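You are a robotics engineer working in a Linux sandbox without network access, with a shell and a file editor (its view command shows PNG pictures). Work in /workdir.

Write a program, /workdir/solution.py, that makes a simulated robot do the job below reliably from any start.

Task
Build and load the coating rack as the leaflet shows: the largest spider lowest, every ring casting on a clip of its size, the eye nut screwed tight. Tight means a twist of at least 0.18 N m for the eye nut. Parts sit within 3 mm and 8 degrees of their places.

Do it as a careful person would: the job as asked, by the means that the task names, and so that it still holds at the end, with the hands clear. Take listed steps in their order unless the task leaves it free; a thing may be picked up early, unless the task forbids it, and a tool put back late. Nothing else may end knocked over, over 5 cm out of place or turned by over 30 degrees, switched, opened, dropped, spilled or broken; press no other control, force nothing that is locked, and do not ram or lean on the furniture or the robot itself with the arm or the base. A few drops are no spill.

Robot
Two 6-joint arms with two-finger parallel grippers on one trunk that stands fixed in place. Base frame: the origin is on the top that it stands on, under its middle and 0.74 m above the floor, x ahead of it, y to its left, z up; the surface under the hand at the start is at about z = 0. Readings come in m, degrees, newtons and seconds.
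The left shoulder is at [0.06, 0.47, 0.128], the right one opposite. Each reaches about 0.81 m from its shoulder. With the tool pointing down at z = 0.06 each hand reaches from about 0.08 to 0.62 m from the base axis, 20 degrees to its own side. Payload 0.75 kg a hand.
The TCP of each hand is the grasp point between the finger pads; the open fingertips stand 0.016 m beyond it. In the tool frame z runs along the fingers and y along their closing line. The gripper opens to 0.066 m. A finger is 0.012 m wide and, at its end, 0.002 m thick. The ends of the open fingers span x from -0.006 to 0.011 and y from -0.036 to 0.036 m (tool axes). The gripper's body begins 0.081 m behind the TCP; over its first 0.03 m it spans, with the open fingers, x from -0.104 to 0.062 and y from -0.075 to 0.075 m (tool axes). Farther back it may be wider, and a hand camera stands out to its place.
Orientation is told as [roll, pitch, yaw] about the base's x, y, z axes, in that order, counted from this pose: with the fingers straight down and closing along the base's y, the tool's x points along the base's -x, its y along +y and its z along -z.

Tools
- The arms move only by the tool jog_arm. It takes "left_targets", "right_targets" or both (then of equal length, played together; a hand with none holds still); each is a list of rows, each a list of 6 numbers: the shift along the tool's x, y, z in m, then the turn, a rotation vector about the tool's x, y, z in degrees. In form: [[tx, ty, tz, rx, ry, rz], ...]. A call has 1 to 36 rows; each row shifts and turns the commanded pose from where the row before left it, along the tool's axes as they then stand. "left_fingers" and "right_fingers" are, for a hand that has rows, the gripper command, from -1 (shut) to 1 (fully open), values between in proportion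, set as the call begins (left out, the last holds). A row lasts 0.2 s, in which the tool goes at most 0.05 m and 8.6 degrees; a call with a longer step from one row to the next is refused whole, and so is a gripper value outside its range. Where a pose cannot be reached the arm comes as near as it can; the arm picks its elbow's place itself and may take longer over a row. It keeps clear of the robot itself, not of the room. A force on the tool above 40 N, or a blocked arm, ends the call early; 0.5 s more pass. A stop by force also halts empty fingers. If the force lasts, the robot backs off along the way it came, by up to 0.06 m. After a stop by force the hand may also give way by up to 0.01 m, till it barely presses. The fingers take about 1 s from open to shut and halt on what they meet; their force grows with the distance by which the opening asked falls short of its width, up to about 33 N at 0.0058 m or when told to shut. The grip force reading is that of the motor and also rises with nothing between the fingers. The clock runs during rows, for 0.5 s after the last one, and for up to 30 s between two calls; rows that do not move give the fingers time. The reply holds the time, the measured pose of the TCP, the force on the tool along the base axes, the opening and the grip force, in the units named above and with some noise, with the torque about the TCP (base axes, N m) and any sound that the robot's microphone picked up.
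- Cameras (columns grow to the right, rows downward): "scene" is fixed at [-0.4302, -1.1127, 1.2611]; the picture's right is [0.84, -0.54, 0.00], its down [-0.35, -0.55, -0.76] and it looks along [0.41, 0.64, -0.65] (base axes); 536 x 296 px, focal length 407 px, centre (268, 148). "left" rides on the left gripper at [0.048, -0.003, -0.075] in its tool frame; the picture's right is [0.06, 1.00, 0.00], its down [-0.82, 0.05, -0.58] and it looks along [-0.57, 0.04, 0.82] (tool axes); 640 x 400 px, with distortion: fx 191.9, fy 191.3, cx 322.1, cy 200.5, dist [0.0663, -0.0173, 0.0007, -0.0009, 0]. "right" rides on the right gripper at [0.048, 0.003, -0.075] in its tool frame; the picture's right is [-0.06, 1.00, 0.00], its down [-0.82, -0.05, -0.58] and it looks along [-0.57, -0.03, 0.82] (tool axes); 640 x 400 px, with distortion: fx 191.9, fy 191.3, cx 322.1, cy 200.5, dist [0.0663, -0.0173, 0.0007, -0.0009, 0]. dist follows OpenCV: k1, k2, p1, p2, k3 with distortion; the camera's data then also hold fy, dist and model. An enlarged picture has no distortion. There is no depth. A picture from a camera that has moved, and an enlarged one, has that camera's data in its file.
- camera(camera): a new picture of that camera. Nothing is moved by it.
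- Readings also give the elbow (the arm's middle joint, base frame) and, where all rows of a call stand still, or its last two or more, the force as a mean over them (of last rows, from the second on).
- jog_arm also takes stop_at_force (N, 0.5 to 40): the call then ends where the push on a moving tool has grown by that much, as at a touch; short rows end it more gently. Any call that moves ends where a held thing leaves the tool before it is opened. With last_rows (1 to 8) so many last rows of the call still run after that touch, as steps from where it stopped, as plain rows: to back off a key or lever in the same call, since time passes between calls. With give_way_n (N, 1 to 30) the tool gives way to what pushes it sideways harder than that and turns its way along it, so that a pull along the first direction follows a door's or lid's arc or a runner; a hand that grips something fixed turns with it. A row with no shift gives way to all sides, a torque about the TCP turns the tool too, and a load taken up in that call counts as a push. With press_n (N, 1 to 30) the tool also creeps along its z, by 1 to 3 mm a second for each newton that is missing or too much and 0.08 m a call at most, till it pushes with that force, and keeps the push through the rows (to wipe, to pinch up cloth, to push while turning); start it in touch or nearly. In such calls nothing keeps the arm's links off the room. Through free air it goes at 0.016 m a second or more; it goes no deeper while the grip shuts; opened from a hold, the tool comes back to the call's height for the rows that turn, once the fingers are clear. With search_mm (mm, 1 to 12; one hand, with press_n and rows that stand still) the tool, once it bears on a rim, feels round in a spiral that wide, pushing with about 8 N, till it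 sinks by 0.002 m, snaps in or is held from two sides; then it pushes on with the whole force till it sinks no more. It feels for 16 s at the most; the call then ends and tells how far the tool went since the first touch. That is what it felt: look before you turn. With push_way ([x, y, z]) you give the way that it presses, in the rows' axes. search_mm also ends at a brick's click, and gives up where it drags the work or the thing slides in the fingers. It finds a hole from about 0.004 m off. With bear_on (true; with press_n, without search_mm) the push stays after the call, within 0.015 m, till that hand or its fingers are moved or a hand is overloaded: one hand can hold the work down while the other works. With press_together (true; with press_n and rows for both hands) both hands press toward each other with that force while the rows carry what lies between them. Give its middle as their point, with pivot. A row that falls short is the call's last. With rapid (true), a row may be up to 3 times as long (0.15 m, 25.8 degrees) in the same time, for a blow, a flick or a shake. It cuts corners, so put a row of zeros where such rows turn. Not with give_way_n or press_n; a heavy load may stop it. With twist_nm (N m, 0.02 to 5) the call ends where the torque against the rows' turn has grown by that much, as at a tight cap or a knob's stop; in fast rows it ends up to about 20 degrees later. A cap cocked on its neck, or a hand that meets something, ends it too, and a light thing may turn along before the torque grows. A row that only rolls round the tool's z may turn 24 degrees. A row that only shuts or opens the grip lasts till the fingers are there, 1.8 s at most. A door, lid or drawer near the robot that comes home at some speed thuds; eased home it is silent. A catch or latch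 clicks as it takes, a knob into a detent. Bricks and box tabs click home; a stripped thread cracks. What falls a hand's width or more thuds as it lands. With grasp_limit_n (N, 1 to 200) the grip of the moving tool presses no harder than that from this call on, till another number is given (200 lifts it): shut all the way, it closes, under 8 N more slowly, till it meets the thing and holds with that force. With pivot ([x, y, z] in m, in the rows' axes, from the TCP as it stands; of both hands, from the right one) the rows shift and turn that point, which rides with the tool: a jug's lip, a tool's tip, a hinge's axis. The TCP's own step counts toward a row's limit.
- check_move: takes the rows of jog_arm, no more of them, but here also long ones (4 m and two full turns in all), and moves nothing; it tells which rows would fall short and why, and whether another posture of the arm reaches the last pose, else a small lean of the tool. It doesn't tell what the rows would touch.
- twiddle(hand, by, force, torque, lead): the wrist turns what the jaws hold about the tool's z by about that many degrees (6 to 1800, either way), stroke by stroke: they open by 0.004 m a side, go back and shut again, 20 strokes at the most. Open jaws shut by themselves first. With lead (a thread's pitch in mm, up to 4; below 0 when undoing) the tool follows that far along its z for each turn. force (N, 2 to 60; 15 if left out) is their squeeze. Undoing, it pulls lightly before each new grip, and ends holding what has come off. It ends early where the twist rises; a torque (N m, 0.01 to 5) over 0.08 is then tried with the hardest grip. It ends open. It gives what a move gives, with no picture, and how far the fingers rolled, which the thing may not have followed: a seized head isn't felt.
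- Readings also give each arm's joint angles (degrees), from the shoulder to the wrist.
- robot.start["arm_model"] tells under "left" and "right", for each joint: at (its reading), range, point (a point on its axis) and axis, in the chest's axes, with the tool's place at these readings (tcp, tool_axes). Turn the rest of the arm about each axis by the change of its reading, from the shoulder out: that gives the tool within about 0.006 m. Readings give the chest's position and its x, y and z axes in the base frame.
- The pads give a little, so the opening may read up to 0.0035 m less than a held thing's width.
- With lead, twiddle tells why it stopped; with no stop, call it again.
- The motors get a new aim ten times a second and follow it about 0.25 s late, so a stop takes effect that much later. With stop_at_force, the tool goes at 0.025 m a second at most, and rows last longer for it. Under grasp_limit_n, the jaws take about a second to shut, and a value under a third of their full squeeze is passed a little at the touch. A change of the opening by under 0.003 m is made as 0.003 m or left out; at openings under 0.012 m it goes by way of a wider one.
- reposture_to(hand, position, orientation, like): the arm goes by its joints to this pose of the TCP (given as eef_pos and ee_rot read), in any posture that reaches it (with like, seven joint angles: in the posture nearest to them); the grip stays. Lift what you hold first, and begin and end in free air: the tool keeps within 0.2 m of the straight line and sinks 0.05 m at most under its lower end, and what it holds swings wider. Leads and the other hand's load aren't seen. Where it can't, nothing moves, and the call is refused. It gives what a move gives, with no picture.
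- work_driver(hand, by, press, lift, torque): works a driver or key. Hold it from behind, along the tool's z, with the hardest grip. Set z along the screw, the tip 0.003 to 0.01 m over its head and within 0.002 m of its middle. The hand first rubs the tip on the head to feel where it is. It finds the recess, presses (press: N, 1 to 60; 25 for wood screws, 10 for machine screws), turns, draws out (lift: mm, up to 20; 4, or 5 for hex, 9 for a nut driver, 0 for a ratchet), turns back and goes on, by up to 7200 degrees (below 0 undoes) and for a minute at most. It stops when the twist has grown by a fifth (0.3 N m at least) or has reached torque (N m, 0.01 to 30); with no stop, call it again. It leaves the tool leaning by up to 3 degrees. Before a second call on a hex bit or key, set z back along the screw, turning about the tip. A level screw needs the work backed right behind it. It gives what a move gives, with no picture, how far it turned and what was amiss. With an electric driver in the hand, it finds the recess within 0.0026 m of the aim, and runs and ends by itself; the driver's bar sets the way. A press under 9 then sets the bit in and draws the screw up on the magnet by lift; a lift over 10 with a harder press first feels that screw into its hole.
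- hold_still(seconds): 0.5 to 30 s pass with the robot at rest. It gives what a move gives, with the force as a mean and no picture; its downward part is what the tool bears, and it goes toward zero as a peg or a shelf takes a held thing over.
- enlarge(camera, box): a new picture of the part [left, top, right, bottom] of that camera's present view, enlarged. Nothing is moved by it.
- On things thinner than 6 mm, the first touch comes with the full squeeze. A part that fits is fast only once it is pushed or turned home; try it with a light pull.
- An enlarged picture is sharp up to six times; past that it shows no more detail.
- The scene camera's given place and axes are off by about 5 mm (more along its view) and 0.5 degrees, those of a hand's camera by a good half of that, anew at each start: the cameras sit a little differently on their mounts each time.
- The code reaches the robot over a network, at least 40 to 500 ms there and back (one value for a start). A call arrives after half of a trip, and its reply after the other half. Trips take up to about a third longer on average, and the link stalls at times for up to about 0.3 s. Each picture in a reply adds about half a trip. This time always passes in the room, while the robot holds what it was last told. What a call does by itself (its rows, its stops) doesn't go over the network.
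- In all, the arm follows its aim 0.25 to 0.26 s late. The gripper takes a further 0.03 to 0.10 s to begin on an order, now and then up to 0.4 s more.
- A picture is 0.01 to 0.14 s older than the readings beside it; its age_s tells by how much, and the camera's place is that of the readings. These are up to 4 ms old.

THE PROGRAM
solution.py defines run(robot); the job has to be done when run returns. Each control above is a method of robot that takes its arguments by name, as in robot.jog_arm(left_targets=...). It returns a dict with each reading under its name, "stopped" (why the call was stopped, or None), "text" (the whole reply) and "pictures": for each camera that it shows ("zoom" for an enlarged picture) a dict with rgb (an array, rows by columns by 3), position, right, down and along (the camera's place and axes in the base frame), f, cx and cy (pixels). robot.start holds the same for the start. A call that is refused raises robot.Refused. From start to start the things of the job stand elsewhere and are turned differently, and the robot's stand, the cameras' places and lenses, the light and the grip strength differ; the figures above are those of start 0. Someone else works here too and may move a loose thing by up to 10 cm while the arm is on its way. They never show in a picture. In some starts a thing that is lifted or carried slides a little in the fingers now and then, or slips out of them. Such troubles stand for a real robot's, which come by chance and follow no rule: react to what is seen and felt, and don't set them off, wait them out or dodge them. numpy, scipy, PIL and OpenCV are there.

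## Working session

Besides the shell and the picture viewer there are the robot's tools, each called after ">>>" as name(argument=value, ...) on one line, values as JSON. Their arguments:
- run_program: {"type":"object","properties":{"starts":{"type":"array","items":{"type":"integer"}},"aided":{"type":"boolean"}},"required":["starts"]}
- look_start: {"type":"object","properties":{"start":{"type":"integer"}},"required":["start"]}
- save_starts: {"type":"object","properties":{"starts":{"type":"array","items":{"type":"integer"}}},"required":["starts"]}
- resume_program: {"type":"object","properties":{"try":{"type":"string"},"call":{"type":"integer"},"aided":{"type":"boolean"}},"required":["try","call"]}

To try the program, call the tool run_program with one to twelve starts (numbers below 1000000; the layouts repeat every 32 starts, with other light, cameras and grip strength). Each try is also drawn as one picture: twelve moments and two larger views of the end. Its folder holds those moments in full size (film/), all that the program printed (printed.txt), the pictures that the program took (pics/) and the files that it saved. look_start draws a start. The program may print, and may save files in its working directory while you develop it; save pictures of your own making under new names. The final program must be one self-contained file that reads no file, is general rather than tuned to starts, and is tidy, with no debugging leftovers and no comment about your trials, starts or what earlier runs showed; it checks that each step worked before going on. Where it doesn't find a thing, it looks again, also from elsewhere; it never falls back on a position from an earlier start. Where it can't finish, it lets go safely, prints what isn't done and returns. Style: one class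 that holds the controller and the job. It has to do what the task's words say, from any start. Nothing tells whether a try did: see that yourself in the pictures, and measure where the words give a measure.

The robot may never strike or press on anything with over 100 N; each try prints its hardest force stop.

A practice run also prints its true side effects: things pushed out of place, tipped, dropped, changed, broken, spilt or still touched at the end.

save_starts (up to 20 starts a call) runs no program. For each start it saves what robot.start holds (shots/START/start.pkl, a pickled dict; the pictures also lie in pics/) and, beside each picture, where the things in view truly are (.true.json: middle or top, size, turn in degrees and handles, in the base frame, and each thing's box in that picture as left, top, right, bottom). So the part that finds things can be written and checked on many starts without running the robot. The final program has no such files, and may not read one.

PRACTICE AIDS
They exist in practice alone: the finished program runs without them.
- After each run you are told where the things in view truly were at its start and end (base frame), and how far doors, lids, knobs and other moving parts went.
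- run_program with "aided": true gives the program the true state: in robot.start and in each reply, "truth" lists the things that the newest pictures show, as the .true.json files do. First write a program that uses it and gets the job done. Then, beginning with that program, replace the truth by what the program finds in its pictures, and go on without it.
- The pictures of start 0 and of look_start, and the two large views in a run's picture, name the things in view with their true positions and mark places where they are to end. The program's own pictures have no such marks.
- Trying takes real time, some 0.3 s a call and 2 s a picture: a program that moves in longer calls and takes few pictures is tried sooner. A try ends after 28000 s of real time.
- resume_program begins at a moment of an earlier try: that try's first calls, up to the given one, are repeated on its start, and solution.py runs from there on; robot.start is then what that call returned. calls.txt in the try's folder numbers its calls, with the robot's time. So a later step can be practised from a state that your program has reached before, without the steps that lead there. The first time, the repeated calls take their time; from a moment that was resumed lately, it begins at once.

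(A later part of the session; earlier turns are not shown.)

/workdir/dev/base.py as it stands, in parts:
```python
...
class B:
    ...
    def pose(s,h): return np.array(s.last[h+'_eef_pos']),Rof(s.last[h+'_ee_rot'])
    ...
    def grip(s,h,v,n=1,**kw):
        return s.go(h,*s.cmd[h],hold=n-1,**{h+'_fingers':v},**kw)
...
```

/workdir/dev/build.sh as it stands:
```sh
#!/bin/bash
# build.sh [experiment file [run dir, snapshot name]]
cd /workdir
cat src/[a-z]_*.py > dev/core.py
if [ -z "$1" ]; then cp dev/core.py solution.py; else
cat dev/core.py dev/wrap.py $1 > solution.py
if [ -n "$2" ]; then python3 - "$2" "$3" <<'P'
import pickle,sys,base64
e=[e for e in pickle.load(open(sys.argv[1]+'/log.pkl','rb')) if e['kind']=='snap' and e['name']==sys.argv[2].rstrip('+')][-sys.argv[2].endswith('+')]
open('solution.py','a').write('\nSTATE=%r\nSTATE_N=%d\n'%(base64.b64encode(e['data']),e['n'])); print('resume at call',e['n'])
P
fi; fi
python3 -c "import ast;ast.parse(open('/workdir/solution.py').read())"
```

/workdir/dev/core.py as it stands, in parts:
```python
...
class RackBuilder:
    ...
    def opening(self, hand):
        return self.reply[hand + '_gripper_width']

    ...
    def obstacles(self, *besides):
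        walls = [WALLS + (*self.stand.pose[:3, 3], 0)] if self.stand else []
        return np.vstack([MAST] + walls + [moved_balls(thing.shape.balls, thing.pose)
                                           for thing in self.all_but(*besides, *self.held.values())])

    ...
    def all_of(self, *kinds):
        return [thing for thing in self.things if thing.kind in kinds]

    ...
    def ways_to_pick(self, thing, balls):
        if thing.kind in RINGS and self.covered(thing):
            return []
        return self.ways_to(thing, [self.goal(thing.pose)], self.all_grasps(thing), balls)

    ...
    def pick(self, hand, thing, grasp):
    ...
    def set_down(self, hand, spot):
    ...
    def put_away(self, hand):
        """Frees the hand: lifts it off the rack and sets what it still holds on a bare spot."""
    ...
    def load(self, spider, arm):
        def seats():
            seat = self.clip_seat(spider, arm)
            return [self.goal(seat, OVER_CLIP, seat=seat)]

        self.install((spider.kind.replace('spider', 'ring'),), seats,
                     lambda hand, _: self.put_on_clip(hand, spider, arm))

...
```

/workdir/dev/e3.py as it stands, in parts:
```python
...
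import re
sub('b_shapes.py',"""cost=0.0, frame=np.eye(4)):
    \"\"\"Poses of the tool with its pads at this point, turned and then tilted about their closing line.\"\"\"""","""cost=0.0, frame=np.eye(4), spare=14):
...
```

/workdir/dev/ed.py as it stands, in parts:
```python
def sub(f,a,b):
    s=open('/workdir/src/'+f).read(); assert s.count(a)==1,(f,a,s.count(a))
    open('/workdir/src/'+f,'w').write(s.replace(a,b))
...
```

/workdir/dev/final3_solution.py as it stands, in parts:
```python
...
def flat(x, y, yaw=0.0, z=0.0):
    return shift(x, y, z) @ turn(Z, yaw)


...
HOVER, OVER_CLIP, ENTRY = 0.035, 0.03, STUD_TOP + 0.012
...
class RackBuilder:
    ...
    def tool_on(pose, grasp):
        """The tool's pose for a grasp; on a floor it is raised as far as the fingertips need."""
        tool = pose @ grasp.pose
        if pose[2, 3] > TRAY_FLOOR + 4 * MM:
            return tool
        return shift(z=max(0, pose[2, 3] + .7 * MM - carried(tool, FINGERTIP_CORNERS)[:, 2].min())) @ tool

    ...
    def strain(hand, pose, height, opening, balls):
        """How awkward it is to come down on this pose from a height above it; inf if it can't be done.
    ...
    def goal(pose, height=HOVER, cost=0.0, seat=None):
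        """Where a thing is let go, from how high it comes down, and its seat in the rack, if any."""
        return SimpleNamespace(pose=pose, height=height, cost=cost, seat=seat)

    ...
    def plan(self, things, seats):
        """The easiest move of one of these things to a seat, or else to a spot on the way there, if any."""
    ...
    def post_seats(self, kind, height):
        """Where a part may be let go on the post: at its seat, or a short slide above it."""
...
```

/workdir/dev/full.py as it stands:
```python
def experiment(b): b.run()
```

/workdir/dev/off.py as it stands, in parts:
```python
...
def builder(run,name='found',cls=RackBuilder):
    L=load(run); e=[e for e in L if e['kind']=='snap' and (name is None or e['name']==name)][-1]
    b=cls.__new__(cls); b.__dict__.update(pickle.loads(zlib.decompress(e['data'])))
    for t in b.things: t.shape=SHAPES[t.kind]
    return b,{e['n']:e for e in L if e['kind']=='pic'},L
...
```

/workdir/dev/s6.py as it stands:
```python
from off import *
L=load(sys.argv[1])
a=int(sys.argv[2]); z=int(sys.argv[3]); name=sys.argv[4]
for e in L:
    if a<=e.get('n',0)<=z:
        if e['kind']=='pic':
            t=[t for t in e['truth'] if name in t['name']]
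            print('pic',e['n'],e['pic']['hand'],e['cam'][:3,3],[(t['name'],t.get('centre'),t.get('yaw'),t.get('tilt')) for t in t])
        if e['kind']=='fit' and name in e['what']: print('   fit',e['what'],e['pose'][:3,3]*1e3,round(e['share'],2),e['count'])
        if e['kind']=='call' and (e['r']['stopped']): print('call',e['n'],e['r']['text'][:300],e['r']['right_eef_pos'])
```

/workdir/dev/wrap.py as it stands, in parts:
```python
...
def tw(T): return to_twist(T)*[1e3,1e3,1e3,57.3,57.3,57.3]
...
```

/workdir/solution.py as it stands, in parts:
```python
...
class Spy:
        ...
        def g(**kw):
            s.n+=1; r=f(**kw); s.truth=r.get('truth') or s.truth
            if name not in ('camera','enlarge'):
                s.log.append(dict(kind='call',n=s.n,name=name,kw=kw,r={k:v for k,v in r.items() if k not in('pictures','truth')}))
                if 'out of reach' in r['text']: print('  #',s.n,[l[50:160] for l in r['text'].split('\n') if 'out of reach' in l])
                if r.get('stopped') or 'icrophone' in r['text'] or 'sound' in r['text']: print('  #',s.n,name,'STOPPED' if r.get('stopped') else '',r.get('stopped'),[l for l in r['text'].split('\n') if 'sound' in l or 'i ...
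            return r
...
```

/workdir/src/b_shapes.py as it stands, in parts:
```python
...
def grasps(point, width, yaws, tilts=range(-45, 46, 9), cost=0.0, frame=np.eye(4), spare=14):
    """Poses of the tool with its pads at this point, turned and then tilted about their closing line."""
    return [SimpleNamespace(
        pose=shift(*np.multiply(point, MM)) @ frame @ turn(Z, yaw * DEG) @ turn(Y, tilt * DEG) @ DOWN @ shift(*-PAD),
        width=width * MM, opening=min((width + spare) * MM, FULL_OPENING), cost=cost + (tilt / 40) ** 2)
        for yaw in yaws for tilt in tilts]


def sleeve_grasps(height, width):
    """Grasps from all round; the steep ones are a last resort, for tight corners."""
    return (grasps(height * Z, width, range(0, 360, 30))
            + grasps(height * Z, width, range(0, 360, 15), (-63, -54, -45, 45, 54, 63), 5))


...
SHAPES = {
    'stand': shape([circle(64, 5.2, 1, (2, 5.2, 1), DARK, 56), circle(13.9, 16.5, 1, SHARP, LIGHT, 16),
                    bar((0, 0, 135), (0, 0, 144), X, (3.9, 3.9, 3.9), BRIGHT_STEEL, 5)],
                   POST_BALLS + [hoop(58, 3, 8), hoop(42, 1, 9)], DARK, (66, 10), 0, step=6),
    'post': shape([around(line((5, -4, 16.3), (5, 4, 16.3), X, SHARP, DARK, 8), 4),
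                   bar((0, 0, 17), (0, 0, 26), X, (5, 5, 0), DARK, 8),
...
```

View /workdir/runs/066_start343/film.png

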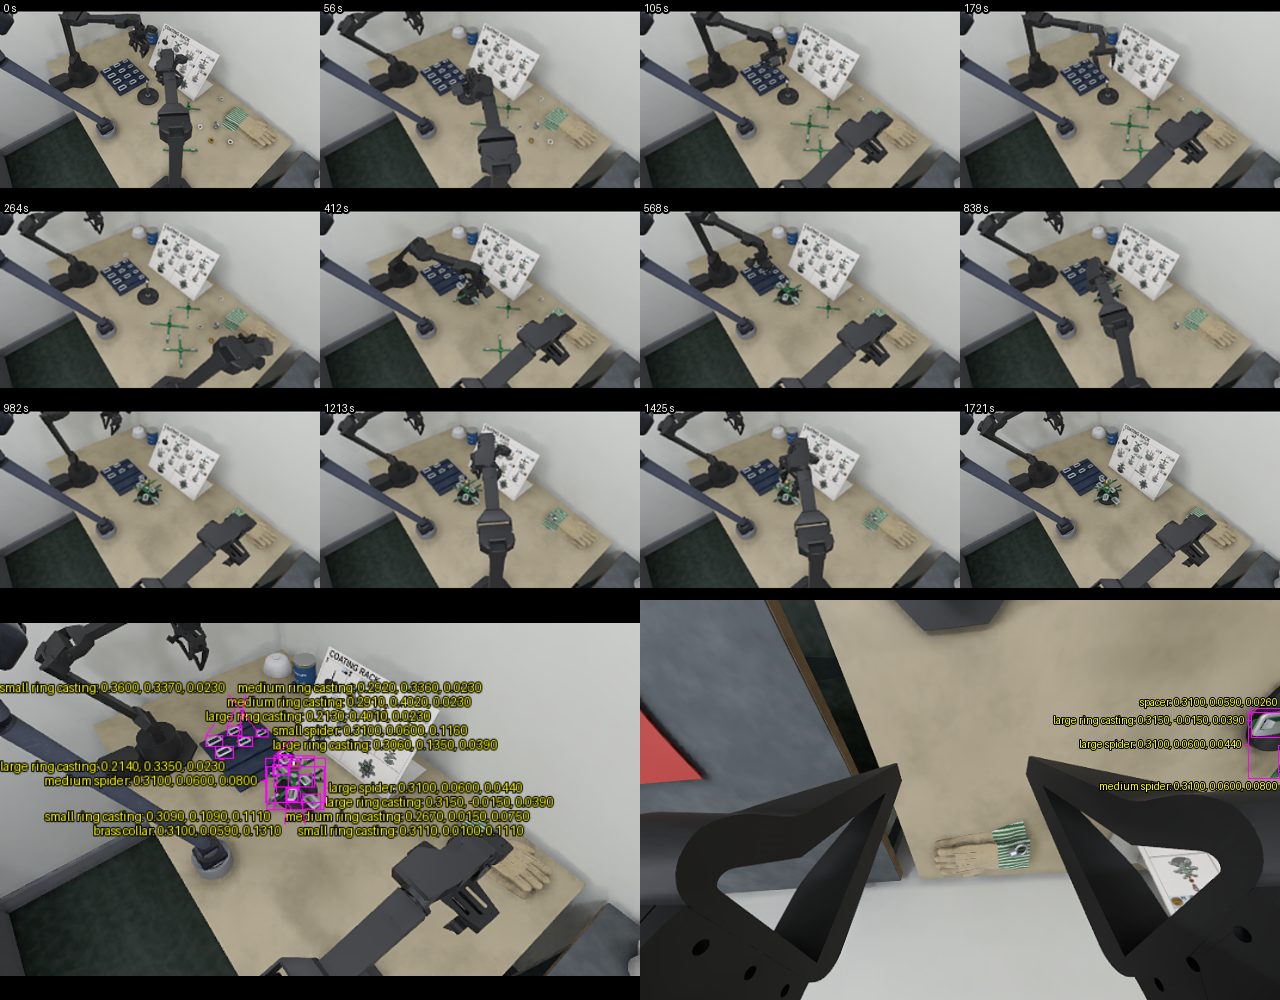

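```bash
cd /workdir/dev; python mv.py 2 1 066_start343:479,483,487,489; python s6.py 066_start343 500 800 nut | awk '/pic/{p=$0} /fit/{ if ($(NF-1)>0.55) print p,$0}' | head -20
```

```text
pic 502 left [0.21 0.27 0.4 ] []    fit nut [629.32 458.21  -0.02] 0.58 26
pic 519 right [ 0.26 -0.16  0.4 ] []    fit nut [222.16 165.69  -0.01] 0.6 15
pic 519 right [ 0.26 -0.16  0.4 ] []    fit nut [ 566.22 -334.08    0.  ] 0.62 8
pic 535 right [ 0.19 -0.11  0.4 ] []    fit nut [363.83 173.71   0.  ] 0.59 22
pic 535 right [ 0.19 -0.11  0.4 ] []    fit lying nut [377.82 187.77  13.6 ] 0.78 14
pic 538 left [0.21 0.27 0.4 ] []    fit nut [631.05 456.75  -0.01] 0.56 25
pic 553 right [ 0.34 -0.33  0.4 ] []    fit nut [ 602.81 -636.75    0.  ] 0.58 14
pic 555 right [ 0.25 -0.15  0.4 ] []    fit nut [212.82 166.68  -0.01] 0.57 23
pic 563 right [ 0.26 -0.15  0.4 ] []    fit nut [301.18  41.07   0.  ] 1.0 12
pic 567 right [ 0.19 -0.11  0.4 ] []    fit lying nut [255.83 167.51  13.59] 0.56 18
pic 576 left [0.2  0.13 0.4 ] []    fit nut [402.31  46.26  -0.  ] 0.86 12
pic 576 left [0.2  0.13 0.4 ] []    fit lying nut [314.56 108.51  13.6 ] 0.57 13
pic 592 left [0.34 0.44 0.4 ] []    fit lying nut [647.   295.22  13.6 ] 0.63 12
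pic 603 right [ 0.23 -0.13  0.4 ] []    fit nut [181.31 166.58   0.01] 0.63 17
pic 615 right [ 0.2  -0.13  0.4 ] []    fit nut [ 562.62 -333.45    0.  ] 0.64 7
pic 615 right [ 0.2  -0.13  0.4 ] []    fit lying nut [ 575.71 -317.21   13.6 ] 0.62 10
pic 619 right [ 0.18 -0.11  0.4 ] []    fit nut [173.19 364.22  -0.  ] 0.63 31
pic 638 right [ 0.25 -0.16  0.4 ] []    fit nut [212.37 165.94  -0.02] 0.59 20
pic 648 right [ 0.28 -0.5   0.4 ] []    fit nut [ 512.38 -644.66   -0.  ] 0.68 32
pic 648 right [ 0.28 -0.5   0.4 ] []    fit lying nut [ 505.84 -627.37   13.6 ] 0.63 17
```

View /workdir/view/a.png

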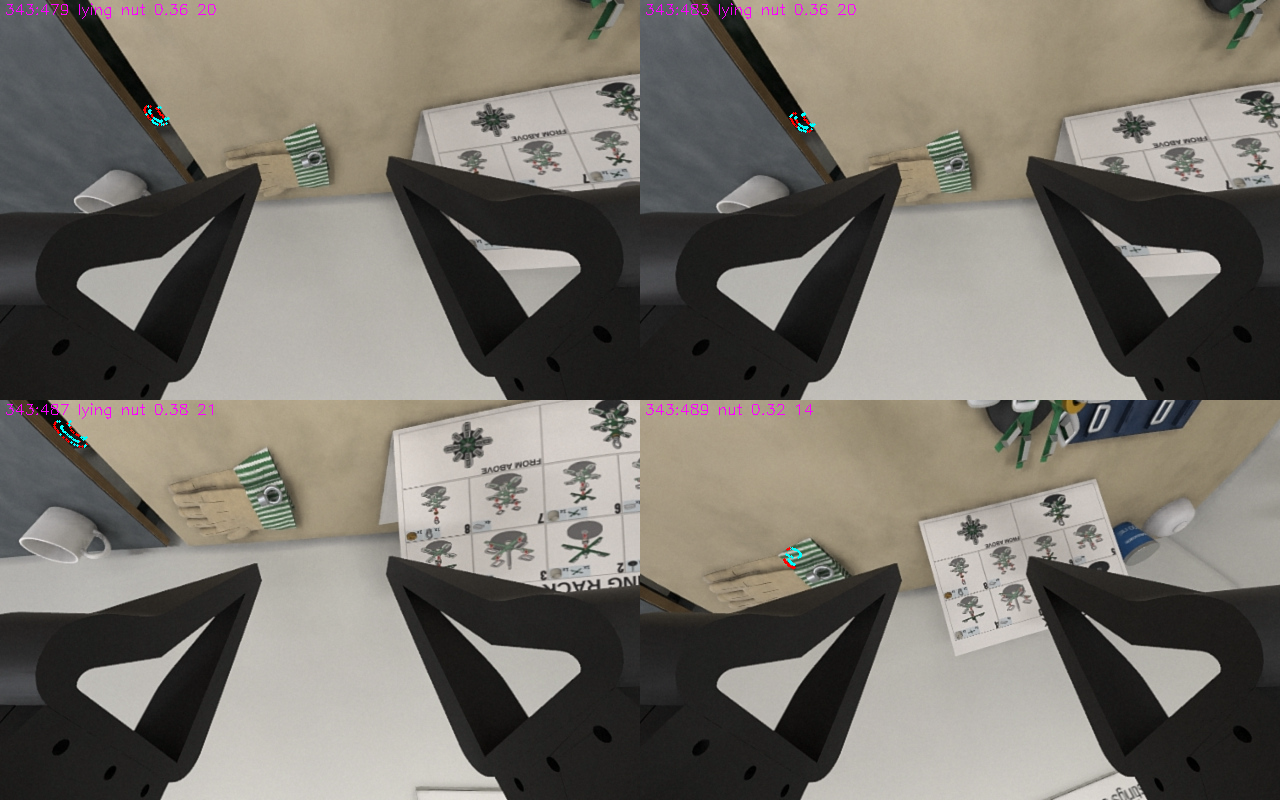

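```bash
cd /workdir/dev; grep -h -E "Trying|Looking|While" ../runs/06[025]_*/printed.txt | sort | uniq -c | sort -rn; cat > s7.py <<'E'
import pickle,glob,collections,numpy as np,sys
np.set_printoptions(precision=2,suppress=True)
for f in sorted(glob.glob('/workdir/runs/0[456]*/log.pkl')):
    t=open(f.replace('log.pkl','printed.txt')).read()
    if 'left the tool' not in t: continue
    L=pickle.load(open(f,'rb')); calls=[]; hand=None
    for i,e in enumerate(L):
        if e['kind']=='note' and e['what']=='plan': hand=e['hand']; kind=e['thing']; at=e['at'][:3,3]; goal=e['goal'].pose[:3,3]
        if e['kind']=='call':
            if hand and e['kw'].get(hand+'_fingers')==-1: t0=e['r']['time_s']; n0=e['n']
            if e['r']['stopped'] and 'left the tool' in e['r']['stopped']:
                nxt=[x for x in L[i:] if x['kind']=='note' and x['what']=='plan' and x['thing'].split()[-1]==kind.split()[-1]][:1]
                print(f.split('/')[3],kind,'from',at[:2],'to',goal,'drop at',np.array(e['r'][hand+'_eef_pos']),'dt %.1f dn %d'%(e['r']['time_s']-t0,e['n']-n0),'next',[(x['thing'],x['at'][:3,3]) for x in nxt])
E
python s7.py
```

```text
     13 Looking again: no hand can bring the spacer from where it was seen.
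     12 Trying again: the large spider does not sit right.
      7 Trying again: the right arm was stopped on its way.
      6 Trying again: the spacer is not where it was.
      4 Trying again: the fingers do not get down round the lying nut.
      3 While looking: could not find every large spider or medium spider or small spider.
      2 Trying again: the small ring is not in the fingers.
      2 Trying again: the large spider is not where it was.
      2 Trying again: the collar is not in the fingers.
      1 While looking: could not find every spacer or lying spacer.
      1 Trying again: the spacer is not in the fingers.
      1 Trying again: the spacer has shifted in the fingers.
      1 Trying again: the small ring does not go over its clip.
      1 Trying again: the medium spider is not in the fingers.
      1 Trying again: the left arm was stopped on its way.
      1 Trying again: the large spider has shifted in the fingers.
      1 Trying again: the large spider does not go down the post.
      1 Trying again: the collar is not where it was.
040_start11 medium spider from [ 0.27 -0.39] to [0.31 0.01 0.08] drop at [ 0.3  -0.36  0.21] dt 5.3 dn 3 next [('medium spider', array([ 0.27, -0.39,  0.  ]))]
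040_start14 lying nut from [ 0.43 -0.51] to [ 0.39 -0.25  0.01] drop at [ 0.42 -0.43  0.07] dt 3.8 dn 2 next [('lying nut', array([ 0.45, -0.51,  0.01]))]
040_start20 medium ring from [0.33 0.35] to [0.26 0.06 0.07] drop at [0.34 0.22 0.13] dt 5.8 dn 3 next [('medium ring', array([0.34, 0.25, 0.01]))]
040_start24 spacer from [ 0.47 -0.55] to [ 0.31 -0.04  0.09] drop at [ 0.49 -0.53  0.21] dt 6.1 dn 3 next [('spacer', array([ 0.48, -0.55,  0.  ]))]
041_start32 spacer from [ 0.17 -0.04] to [0.31 0.15 0.09] drop at [ 0.17 -0.04  0.05] dt 1.6 dn 1 next [('spacer', array([ 0.17, -0.04,  0.  ]))]
041_start32 medium spider from [ 0.2  -0.28] to [ 0.17 -0.06  0.  ] drop at [ 0.19 -0.23  0.07] dt 3.7 dn 3 next [('medium spider', array([ 0.2 , -0.28, -0.  ]))]
041_start38 medium ring from [ 0.16 -0.1 ] to [ 0.34 -0.08  0.07] drop at [ 0.35 -0.09  0.16] dt 9.9 dn 3 next [('medium ring', array([ 0.34, -0.28,  0.  ]))]
045_start8 collar from [ 0.21 -0.  ] to [0.31 0.17 0.13] drop at [ 0.21 -0.01  0.06] dt 1.9 dn 1 next [('collar', array([ 0.19, -0.  , -0.  ]))]
045_start8 collar from [ 0.19 -0.  ] to [0.31 0.17 0.13] drop at [ 0.19 -0.01  0.18] dt 4.6 dn 3 next []
046_start53 lying nut from [ 0.49 -0.25] to [ 0.34 -0.18  0.01] drop at [ 0.44 -0.26  0.07] dt 4.7 dn 2 next [('lying nut', array([ 0.44, -0.21,  0.01]))]
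046_start54 lying nut from [ 0.43 -0.44] to [ 0.39 -0.18  0.  ] drop at [ 0.48 -0.42  0.04] dt 1.5 dn 1 next [('lying nut', array([ 0.45, -0.43,  0.01]))]
046_start55 large spider from [ 0.29 -0.17] to [0.31 0.06 0.07] drop at [ 0.27 -0.18  0.16] dt 5.2 dn 3 next [('large spider', array([ 0.28, -0.18, -0.  ]))]
046_start55 spacer from [ 0.41 -0.28] to [0.31 0.06 0.07] drop at [ 0.4  -0.29  0.14] dt 4.6 dn 3 next [('spacer', array([ 0.64, -0.22, -0.  ]))]
046_start56 collar from [ 0.49 -0.5 ] to [ 0.31 -0.04  0.13] drop at [ 0.49 -0.5   0.05] dt 1.7 dn 1 next [('collar', array([ 0.49, -0.5 ,  0.  ]))]
049_start8 collar from [ 0.17 -0.  ] to [0.31 0.17 0.13] drop at [0.21 0.03 0.21] dt 5.9 dn 3 next [('lying collar', array([ 0.18, -0.01,  0.01]))]
050_start61 medium spider from [ 0.25 -0.37] to [0.3  0.06 0.08] drop at [ 0.25 -0.37  0.06] dt 2.3 dn 1 next [('medium spider', array([ 0.25, -0.38,  0.  ]))]
050_start66 spacer from [ 0.46 -0.45] to [ 0.31 -0.04  0.09] drop at [ 0.47 -0.42  0.21] dt 5.2 dn 3 next [('spacer', array([ 0.46, -0.45,  0.  ]))]
055_start200 spacer from [ 0.34 -0.42] to [ 0.17 -0.03  0.  ] drop at [ 0.18 -0.04  0.06] dt 7.7 dn 3 next [('spacer', array([ 0.2 , -0.05,  0.  ]))]
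055_start201 spacer from [ 0.36 -0.53] to [0.3  0.06 0.06] drop at [ 0.36 -0.54  0.12] dt 5.2 dn 3 next [('spacer', array([ 0.36, -0.52,  0.  ]))]
058_start201 lying nut from [ 0.44 -0.36] to [ 0.39 -0.45  0.  ] drop at [ 0.46 -0.39  0.05] dt 2.4 dn 1 next [('lying nut', array([ 0.45, -0.38,  0.01]))]
059_start212 large ring from [0.27 0.27] to [ 0.16 -0.06  0.  ] drop at [0.28 0.13 0.14] dt 6.6 dn 3 next [('medium ring', array([0.28, 0.16, 0.02]))]
059_start212 lying nut from [ 0.61 -0.24] to [ 0.41 -0.45  0.01] drop at [ 0.6  -0.24  0.06] dt 1.8 dn 1 next [('lying nut', array([ 0.61, -0.25,  0.01]))]
059_start213 medium spider from [ 0.17 -0.01] to [0.31 0.17 0.07] drop at [0.2  0.02 0.22] dt 7.2 dn 3 next [('medium spider', array([0.2 , 0.01, 0.  ]))]
059_start213 collar from [ 0.51 -0.17] to [ 0.19 -0.01  0.  ] drop at [ 0.51 -0.19  0.05] dt 1.6 dn 1 next [('collar', array([ 0.51, -0.17, -0.  ]))]
059_start215 spacer from [ 0.64 -0.22] to [0.31 0.06 0.09] drop at [ 0.64 -0.25  0.14] dt 5.2 dn 3 next [('spacer', array([ 0.64, -0.22,  0.  ]))]
059_start216 small spider from [ 0.44 -0.25] to [ 0.31 -0.04  0.11] drop at [ 0.44 -0.25  0.06] dt 1.9 dn 1 next [('small spider', array([ 0.44, -0.25,  0.  ]))]
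061_start324 spacer from [ 0.47 -0.61] to [ 0.31 -0.14  0.06] drop at [ 0.47 -0.55  0.2 ] dt 6.2 dn 3 next [('spacer', array([ 0.44, -0.54, -0.  ]))]
061_start324 spacer from [ 0.48 -0.62] to [ 0.32 -0.14  0.09] drop at [ 0.48 -0.61  0.13] dt 3.9 dn 3 next [('spacer', array([ 0.48, -0.62, -0.  ]))]
064_start327 small ring from [0.27 0.15] to [ 0.16 -0.08  0.  ] drop at [ 0.19 -0.04  0.07] dt 6.0 dn 3 next [('small ring', array([ 0.23, -0.03,  0.01]))]
064_start327 collar from [ 0.57 -0.4 ] to [ 0.31 -0.15  0.13] drop at [ 0.57 -0.39  0.13] dt 4.9 dn 3 next [('collar', array([ 0.57, -0.4 ,  0.  ]))]
066_start343 small spider from [ 0.45 -0.15] to [0.31 0.06 0.11] drop at [ 0.44 -0.17  0.05] dt 1.7 dn 1 next [('small spider', array([ 0.44, -0.15, -0.  ]))]
066_start343 nut from [ 0.48 -0.33] to [0.31 0.06 0.14] drop at [ 0.48 -0.33  0.22] dt 5.4 dn 2 next []
066_start347 medium spider from [ 0.24 -0.59] to [ 0.31 -0.15  0.08] drop at [ 0.37 -0.32  0.21] dt 12.8 dn 4 next [('medium spider', array([ 0.37, -0.34,  0.01]))]
066_start347 collar from [ 0.44 -0.58] to [ 0.32 -0.15  0.13] drop at [ 0.46 -0.43  0.21] dt 7.3 dn 3 next [('collar', array([ 0.45, -0.48, -0.  ]))]
```

```bash
cd /workdir/dev; ./build.sh /workdir/dev/full.py
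```

```text
(no output)
```

>>> run_program(starts=[343,347], aided=true)

```text
start 343: the program ran to its end; ended at 1445 s after 801 calls; force stops 0; side effects: none; picture: runs/067_start343/film.png
truly, at the start (base frame, m): spacer middle [0.407, -0.287, 0.008], turned -103.0 degrees; large spider middle [0.285, -0.175, 0.01], turned -45.0 degrees; large ring casting middle [0.213, 0.401, 0.023], turned 1.0 degrees; large ring casting middle [0.214, 0.335, 0.023], turned 1.0 degrees; large ring casting middle [0.214, 0.269, 0.023], turned 1.0 degrees; large ring casting middle [0.215, 0.203, 0.023], turned 1.0 degrees; spacer middle [0.644, -0.229, 0.008], turned 118.0 degrees; medium spider middle [0.239, -0.318, 0.01], turned -39.0 degrees; medium ring casting middle [0.291, 0.402, 0.023], turned 1.0 degrees; medium ring casting middle [0.292, 0.336, 0.023], turned 1.0 degrees; medium ring casting middle [0.292, 0.27, 0.023], turned 1.0 degrees; medium ring casting middle [0.293, 0.204, 0.023], turned 1.0 degrees; spacer middle [0.466, -0.443, 0.008], turned -150.0 degrees; small spider middle [0.445, -0.155, 0.01], turned -45.0 degrees; small ring casting middle [0.359, 0.403, 0.023], turned 1.0 degrees; small ring casting middle [0.36, 0.337, 0.023], turned 1.0 degrees
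truly, at the end (base frame, m): spacer middle [0.31, 0.059, 0.062], turned -21.0 degrees; large spider middle [0.31, 0.059, 0.044], turned 88.0 degrees; large ring casting middle [0.31, -0.016, 0.039], turned -92.0 degrees; large ring casting middle [0.386, 0.058, 0.039], turned -2.0 degrees; large ring casting middle [0.235, 0.06, 0.039], turned 178.0 degrees; large ring casting middle [0.311, 0.134, 0.039], turned 88.0 degrees; spacer middle [0.31, 0.059, 0.098], turned 84.0 degrees; medium spider middle [0.31, 0.059, 0.08], turned -138.0 degrees; medium ring casting middle [0.356, 0.102, 0.075], turned 42.0 degrees; medium ring casting middle [0.268, 0.105, 0.075], turned 131.0 degrees; medium ring casting middle [0.264, 0.017, 0.075], turned -138.0 degrees; medium ring casting middle [0.353, 0.014, 0.075], turned -48.0 degrees; spacer middle [0.31, 0.06, 0.026], turned 172.0 degrees; small spider middle [0.31, 0.059, 0.116], turned -4.0 degrees; small ring casting middle [0.313, 0.109, 0.111], turned 86.0 degrees; small ring casting middle [0.261, 0.062, 0.111], turned 175.0 degrees
100 aside:medium ring S LS LR LR LR LR S MS MR Trying again: the medium ring is not where it was.
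 [333 put away]
MR MR MR MR S SS SR SR SR SR C N <7.3 12N><-0.9 7N>||||||22 26 23 28 27 31 32 40 base 0.04
The rack is built and loaded, its eye nut tight.
cpu 58 calls 801

start 347: the program ran to its end; ended at 2011 s after 929 calls; force stops 0; side effects: none; picture: runs/067_start347/film.png
truly, at the start (base frame, m): spacer middle [0.49, -0.573, 0.008], turned 170.0 degrees; large spider middle [0.285, -0.375, 0.01], turned -45.0 degrees; large ring casting middle [0.188, 0.293, 0.023], turned -8.0 degrees; large ring casting middle [0.179, 0.227, 0.023], turned -8.0 degrees; large ring casting middle [0.169, 0.162, 0.023], turned -8.0 degrees; large ring casting middle [0.16, 0.097, 0.023], turned -8.0 degrees; spacer middle [0.395, -0.533, 0.008], turned -90.0 degrees; medium spider middle [0.244, -0.586, 0.01], turned -49.0 degrees; medium ring casting middle [0.265, 0.281, 0.023], turned -8.0 degrees; medium ring casting middle [0.256, 0.216, 0.023], turned -8.0 degrees; medium ring casting middle [0.246, 0.151, 0.023], turned -8.0 degrees; medium ring casting middle [0.237, 0.085, 0.023], turned -8.0 degrees; spacer middle [0.629, -0.462, 0.008], turned 56.0 degrees; small spider middle [0.445, -0.355, 0.01], turned -45.0 degrees; small ring casting middle [0.332, 0.272, 0.023], turned -8.0 degrees; small ring casting middle [0.323, 0.206, 0.023], turned -8.0 degrees
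truly, at the end (base frame, m): spacer middle [0.31, -0.139, 0.098], turned -13.0 degrees; large spider middle [0.31, -0.14, 0.044], turned 89.0 degrees; large ring casting middle [0.309, -0.066, 0.039], turned 89.0 degrees; large ring casting middle [0.385, -0.139, 0.039], turned -1.0 degrees; large ring casting middle [0.311, -0.215, 0.039], turned -91.0 degrees; large ring casting middle [0.235, -0.141, 0.039], turned 180.0 degrees; spacer middle [0.31, -0.14, 0.062], turned 111.0 degrees; medium spider middle [0.31, -0.14, 0.08], turned 132.0 degrees; medium ring casting middle [0.355, -0.096, 0.075], turned 42.0 degrees; medium ring casting middle [0.267, -0.095, 0.075], turned 133.0 degrees; medium ring casting middle [0.353, -0.184, 0.075], turned -48.0 degrees; medium ring casting middle [0.266, -0.183, 0.075], turned -137.0 degrees; spacer middle [0.311, -0.14, 0.026], turned 110.0 degrees; small spider middle [0.31, -0.14, 0.116], turned -93.0 degrees; small ring casting middle [0.361, -0.141, 0.111], turned -3.0 degrees; small ring casting middle [0.312, -0.09, 0.111], turned 86.0 degrees
S Trying again: the fingers do not get down round the spacer.
 [105 put away]
S LS LR LR LR> LR LR> LR S MS MR MR> MR MR> MR MR S SS   # 529 jog_arm STOPPED stopped in row 7 (right hand): the held thing left the tool; the commanded pose is now the measured one []
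Trying again: the small spider is not in the fingers.
 [529 put away]
SS SR SR> SR SR SR> SR C   # 704 jog_arm STOPPED stopped in row 6 (right hand): the held thing left the tool; the commanded pose is now the measured one []
Trying again: the collar is not in the fingers.
 [704 put away]
C LN> N <4.6 19N><-3.7 5N>||||||20 20 26 25 28 34 32 36 base 0.04
The rack is built and loaded, its eye nut tight.
cpu 139 calls 929
```

```bash
cd /workdir/dev; cat > steep.py <<'E'
def experiment(b):
    b.failed_ways=[]
    for t in b.all_of('spacer')[:1]+b.all_of('collar')+b.all_of('spacer')[1:2]:
        for tilt in (-45,-54,-63,45,54,63):
            if t not in b.things: break
            ways=[w for w in b.ways_to_pick(t,b.obstacles(t)) if w.index>=132 and abs(np.degrees(np.arcsin(w.grasp.pose[2,0]))-tilt)<1]
            if not ways: print(t.kind,tilt,'none'); continue
            w=ways[0]
            try:
                b.pick(w.hand,t,w.grasp)
                print(t.kind,tilt,'cost %.1f'%w.cost,'held %.1f'%(b.opening(w.hand)*1e3),tw(t.grip@w.grasp.pose),[e['share'] for e in b.robot.log if e['kind']=='fit'][-3:])
                b.set_down(w.hand,t.pose)
            except RuntimeError as e:
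                print(t.kind,tilt,b.robot.n,e); b.put_away(w.hand)
                if not any(t is o for o in b.things): b.things.append(t)
E
sed -i 's/if t not in b.things: break/pass/' steep.py
./build.sh /workdir/dev/steep.py runs/067_start343 found
```

```text
resume at call 100
```

>>> resume_program(try="067_start343", call=100, aided=true)

```text
start 343: the program ran to its end; ended at 370 s after 109 calls; force stops 0; side effects: none; picture: runs/068_start343/film.png
truly, at the start (base frame, m): spacer middle [0.407, -0.287, 0.008], turned -103.0 degrees; large spider middle [0.285, -0.175, 0.01], turned -45.0 degrees; large ring casting middle [0.213, 0.401, 0.023], turned 1.0 degrees; large ring casting middle [0.214, 0.335, 0.023], turned 1.0 degrees; large ring casting middle [0.214, 0.269, 0.023], turned 1.0 degrees; large ring casting middle [0.215, 0.203, 0.023], turned 1.0 degrees; spacer middle [0.644, -0.229, 0.008], turned 118.0 degrees; medium spider middle [0.239, -0.318, 0.01], turned -39.0 degrees; medium ring casting middle [0.291, 0.402, 0.023], turned 1.0 degrees; medium ring casting middle [0.292, 0.336, 0.023], turned 1.0 degrees; medium ring casting middle [0.292, 0.27, 0.023], turned 1.0 degrees; medium ring casting middle [0.293, 0.204, 0.023], turned 1.0 degrees; spacer middle [0.466, -0.443, 0.008], turned -150.0 degrees; small spider middle [0.445, -0.155, 0.01], turned -45.0 degrees; small ring casting middle [0.359, 0.403, 0.023], turned 1.0 degrees; small ring casting middle [0.36, 0.337, 0.023], turned 1.0 degrees
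truly, at the end (base frame, m): spacer middle [0.399, -0.283, 0.008], turned -105.0 degrees; large spider middle [0.285, -0.175, 0.01], turned -45.0 degrees; large ring casting middle [0.213, 0.401, 0.023], turned 1.0 degrees; large ring casting middle [0.214, 0.335, 0.023], turned 1.0 degrees; large ring casting middle [0.214, 0.269, 0.023], turned 1.0 degrees; large ring casting middle [0.215, 0.203, 0.023], turned 1.0 degrees; spacer middle [0.64, -0.239, 0.008], turned 116.0 degrees; medium spider middle [0.239, -0.318, 0.01], turned -39.0 degrees; medium ring casting middle [0.291, 0.402, 0.023], turned 1.0 degrees; medium ring casting middle [0.292, 0.336, 0.023], turned 1.0 degrees; medium ring casting middle [0.292, 0.27, 0.023], turned 1.0 degrees; medium ring casting middle [0.293, 0.204, 0.023], turned 1.0 degrees; small spider middle [0.445, -0.155, 0.01], turned -45.0 degrees; small ring casting middle [0.359, 0.403, 0.023], turned 1.0 degrees; small ring casting middle [0.36, 0.337, 0.023], turned 1.0 degrees; small ring casting middle [0.36, 0.271, 0.023], turned 1.0 degrees
spacer -45 cost 12.1 held 21.7 [-1.4 -0.4  0.9  0.1 -0.2 -0.2] [np.float64(1.0), np.float64(1.0), np.float64(0.972972972972973)]
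spacer -54 cost 16.6 held 21.5 [-2.8 -1.6  2.9  0.1  0.9 -0.2] [np.float64(1.0), np.float64(0.9375), np.float64(0.8918918918918919)]
spacer -63 none
spacer 45 none
spacer 54 none
spacer 63 none
collar -45 cost 12.2 held 24.9 [ 1.8 -0.5  1.5  0.1  0.6 -0.1] [np.float64(0.9791666666666666), np.float64(1.0), np.float64(0.95)]
collar -54 cost 16.7 held 25.0 [ 0.3 -0.2  2.8 -1.1  0.8  2. ] [np.float64(1.0), np.float64(0.9791666666666666), np.float64(0.85)]
collar -63 none
collar 45 none
collar 54 none
collar 63 none
spacer -45 cost 12.5 held 22.6 [-1.3  0.6  0.8 -0.3  0.5  0.5] [np.float64(1.0), np.float64(1.0), np.float64(0.9736842105263158)]
spacer -54 cost 17.7 held 22.5 [-1.9 -0.5  4.4 -0.7 -1.7  1. ] [np.float64(1.0), np.float64(0.9791666666666666), np.float64(0.775)]
spacer -63 none
spacer 45 none
spacer 54 none
spacer 63 none
cpu 5 calls 209
```

```bash
cd /workdir/dev; cat > s4.py <<'E'
from ed import *
sub('b_shapes.py','range(0, 360, 15), (-63, -54, -45, 45, 54, 63), 5)','range(0, 360, 10), (-54, -45, 36), 5)')
E
python s4.py; ./build.sh; cat > s3.py <<'E'
from off import *
bad=pickle.load(open('/tmp/bad0.pkl','rb'))+pickle.load(open('/tmp/bad1.pkl','rb'))
import collections
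b=RackBuilder
d=collections.defaultdict(list)
par={'spacer':((0,0,9.5),23),'collar':((0,0,6.5),27),'small spider':((0,0,12.5),24)}
for run,kind,p0,p,balls in bad:
    if kind not in par: continue
    r=[]
    for gs in (SHAPES[kind].grasps,grasps(*par[kind],range(0,360,10),(-54,-45,-36,36)),grasps(*par[kind],range(0,360,15),(-54,))):
        r.append(any(b.strain(h,b.tool_on(p,g),HOVER,g.opening,balls)<np.inf for h in ['right'] for g in gs))
    d[kind,run].append(r)
for k,v in sorted(d.items()): print(k,len(v),np.sum(v,0))
b,P,L=builder('059_start215')
sp=b.all_of('spacer')[0]; sp.pose=flat(.687,-.161); b.failed_ways=[]
import time; t=time.time()
w=b.plan([sp],b.post_seats('spacer',.09)); print(w.cost,w.hand,w.index,w.goal.seat is None,time.time()-t)
E
python s3.py; awk 'length>119' ../solution.py; python -m pyflakes ../solution.py 2>&1 | head; diff final3_solution.py ../solution.py
```

```text
('collar', '050_start66') 30 [11 11  8]
('collar', '055_start210') 1 [1 1 1]
('small spider', '050_start63') 13 [0 9 9]
('spacer', '055_start204') 14 [8 8 8]
('spacer', '059_start215') 11 [11 11 11]
10.116960779567416 right 203 False 13.866378784179688
python3.13: No module named pyflakes
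7a8
> from contextlib import contextmanager
276a278,283
> def sleeve_grasps(height, width):
>     """Grasps from all round; the steep ones are a last resort, for tight corners."""
>     return (grasps(height * Z, width, range(0, 360, 30))
>             + grasps(height * Z, width, range(0, 360, 10), (-54, -45, 36), 5))
> 
> 
403c410
<                     grasps((0, 0, 9.5), 23, range(0, 360, 30)), 16, 1.5),
---
>                     sleeve_grasps(9.5, 23), 16, 1.5),
405c412
<                     [hoop(9.3, 5, 4.8)], BRASS, (14, 7), 0, grasps((0, 0, 6.5), 27, range(0, 360, 30)), 10, step=2),
---
>                     [hoop(9.3, 5, 4.8)], BRASS, (14, 7), 0, sleeve_grasps(6.5, 27), 10, step=2),
1514a1522,1525
>     def holds(self, hand):
>         width = self.held[hand].grasp.width
>         return width - self.opening(hand) < min(6 * MM, width / 2)
> 
1516c1527
<         if self.opening(hand) < self.held[hand].grasp.width / 2:
---
>         if not self.holds(hand):
1518a1530,1539
>     @contextmanager
>     def heading_for(self, hand, seat):
>         """Steps that simply end if the held thing slips out over its seat: it may have dropped into place."""
>         try:
>             yield
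>         except RuntimeError:
>             if self.holds(hand) or apart(self.pose_of(self.held[hand]), seat) > .02:
>                 raise
>             print(f'The {self.held[hand].kind} slipped out over its seat.')
> 
1575,1576c1596
<         thing, height, move = self.held[hand], goal.pose[2, 3], self.over_post(hand, goal)
<         self.bring(hand, shift(z=STUD_TOP + .004 - height) @ move @ goal.pose, .5 * MM)
---
>         thing, height, move = self.held[hand], goal.pose[2, 3], np.eye(4)
1578,1581c1598,1604
<         for level in np.r_[levels[levels > height + .004], height]:
<             pose = shift(z=level - height) @ move @ goal.pose
<             if not any(self.bring(hand, pose @ wiggle) for wiggle in WIGGLES):
<                 raise RuntimeError(f'the {thing.kind} does not go down the post')
---
>         with self.heading_for(hand, goal.seat):
>             move = self.over_post(hand, goal)
>             self.bring(hand, shift(z=STUD_TOP + .004 - height) @ move @ goal.pose, .5 * MM)
>             for level in np.r_[levels[levels > height + .004], height]:
>                 pose = shift(z=level - height) @ move @ goal.pose
>                 if not any(self.bring(hand, pose @ wiggle) for wiggle in WIGGLES):
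>                     raise RuntimeError(f'the {thing.kind} does not go down the post')
1593c1616
<         nut, seat = self.held[hand], self.over_post(hand, goal) @ goal.seat
---
>         nut, seat = self.held[hand], goal.seat
1595,1601c1618,1626
<         self.bring(hand, above @ seat @ aside, MM)
<         stud_end = self.press_nut(hand, seat @ aside)
<         self.bring(hand, above @ seat @ aside)
<         self.bring(hand, above @ seat, .5 * MM)
<         if not any(self.press_nut(hand, seat @ offset) < stud_end - 5 * MM for offset in SPIRAL):
<             raise RuntimeError('the eye nut does not go onto its stud')
<         self.rise(hand, 0)
---
>         with self.heading_for(hand, seat):
>             seat = self.over_post(hand, goal) @ seat
>             self.bring(hand, above @ seat @ aside, MM)
>             stud_end = self.press_nut(hand, seat @ aside)
>             self.bring(hand, above @ seat @ aside)
>             self.bring(hand, above @ seat, .5 * MM)
>             if not any(self.press_nut(hand, seat @ offset) < stud_end - 5 * MM for offset in SPIRAL):
>                 raise RuntimeError('the eye nut does not go onto its stud')
>             self.rise(hand, 0)
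1605,1606c1630
<         ring = self.held[hand]
<         self.carry(hand, shift(z=OVER_CLIP) @ self.clip_seat(spider, arm))
---
>         ring, seat = self.held[hand], self.clip_seat(spider, arm)
1608,1611c1632,1637
<         seat = self.clip_seat(spider, arm, self.track_rack(hand, ends))
<         self.bring(hand, shift(z=.016) @ seat, .8 * MM)
<         if not self.bring(hand, shift(z=1.5 * MM) @ seat, .8 * MM):
<             raise RuntimeError(f'the {ring.kind} does not go over its clip')
---
>         with self.heading_for(hand, seat):
>             self.carry(hand, shift(z=OVER_CLIP) @ seat)
>             seat = self.clip_seat(spider, arm, self.track_rack(hand, ends))
>             self.bring(hand, shift(z=.016) @ seat, .8 * MM)
>             if not self.bring(hand, shift(z=1.5 * MM) @ seat, .8 * MM):
>                 raise RuntimeError(f'the {ring.kind} does not go over its clip')
```

```bash
cd /workdir; dev/build.sh; cp solution.py dev/final4_solution.py; rm -rf dev/src_final4; cp -r src dev/src_final4; md5sum solution.py; grep -c '^class ' solution.py
```

```text
a6931b84c94cef0342641aac4118f8e9  solution.py
1
```

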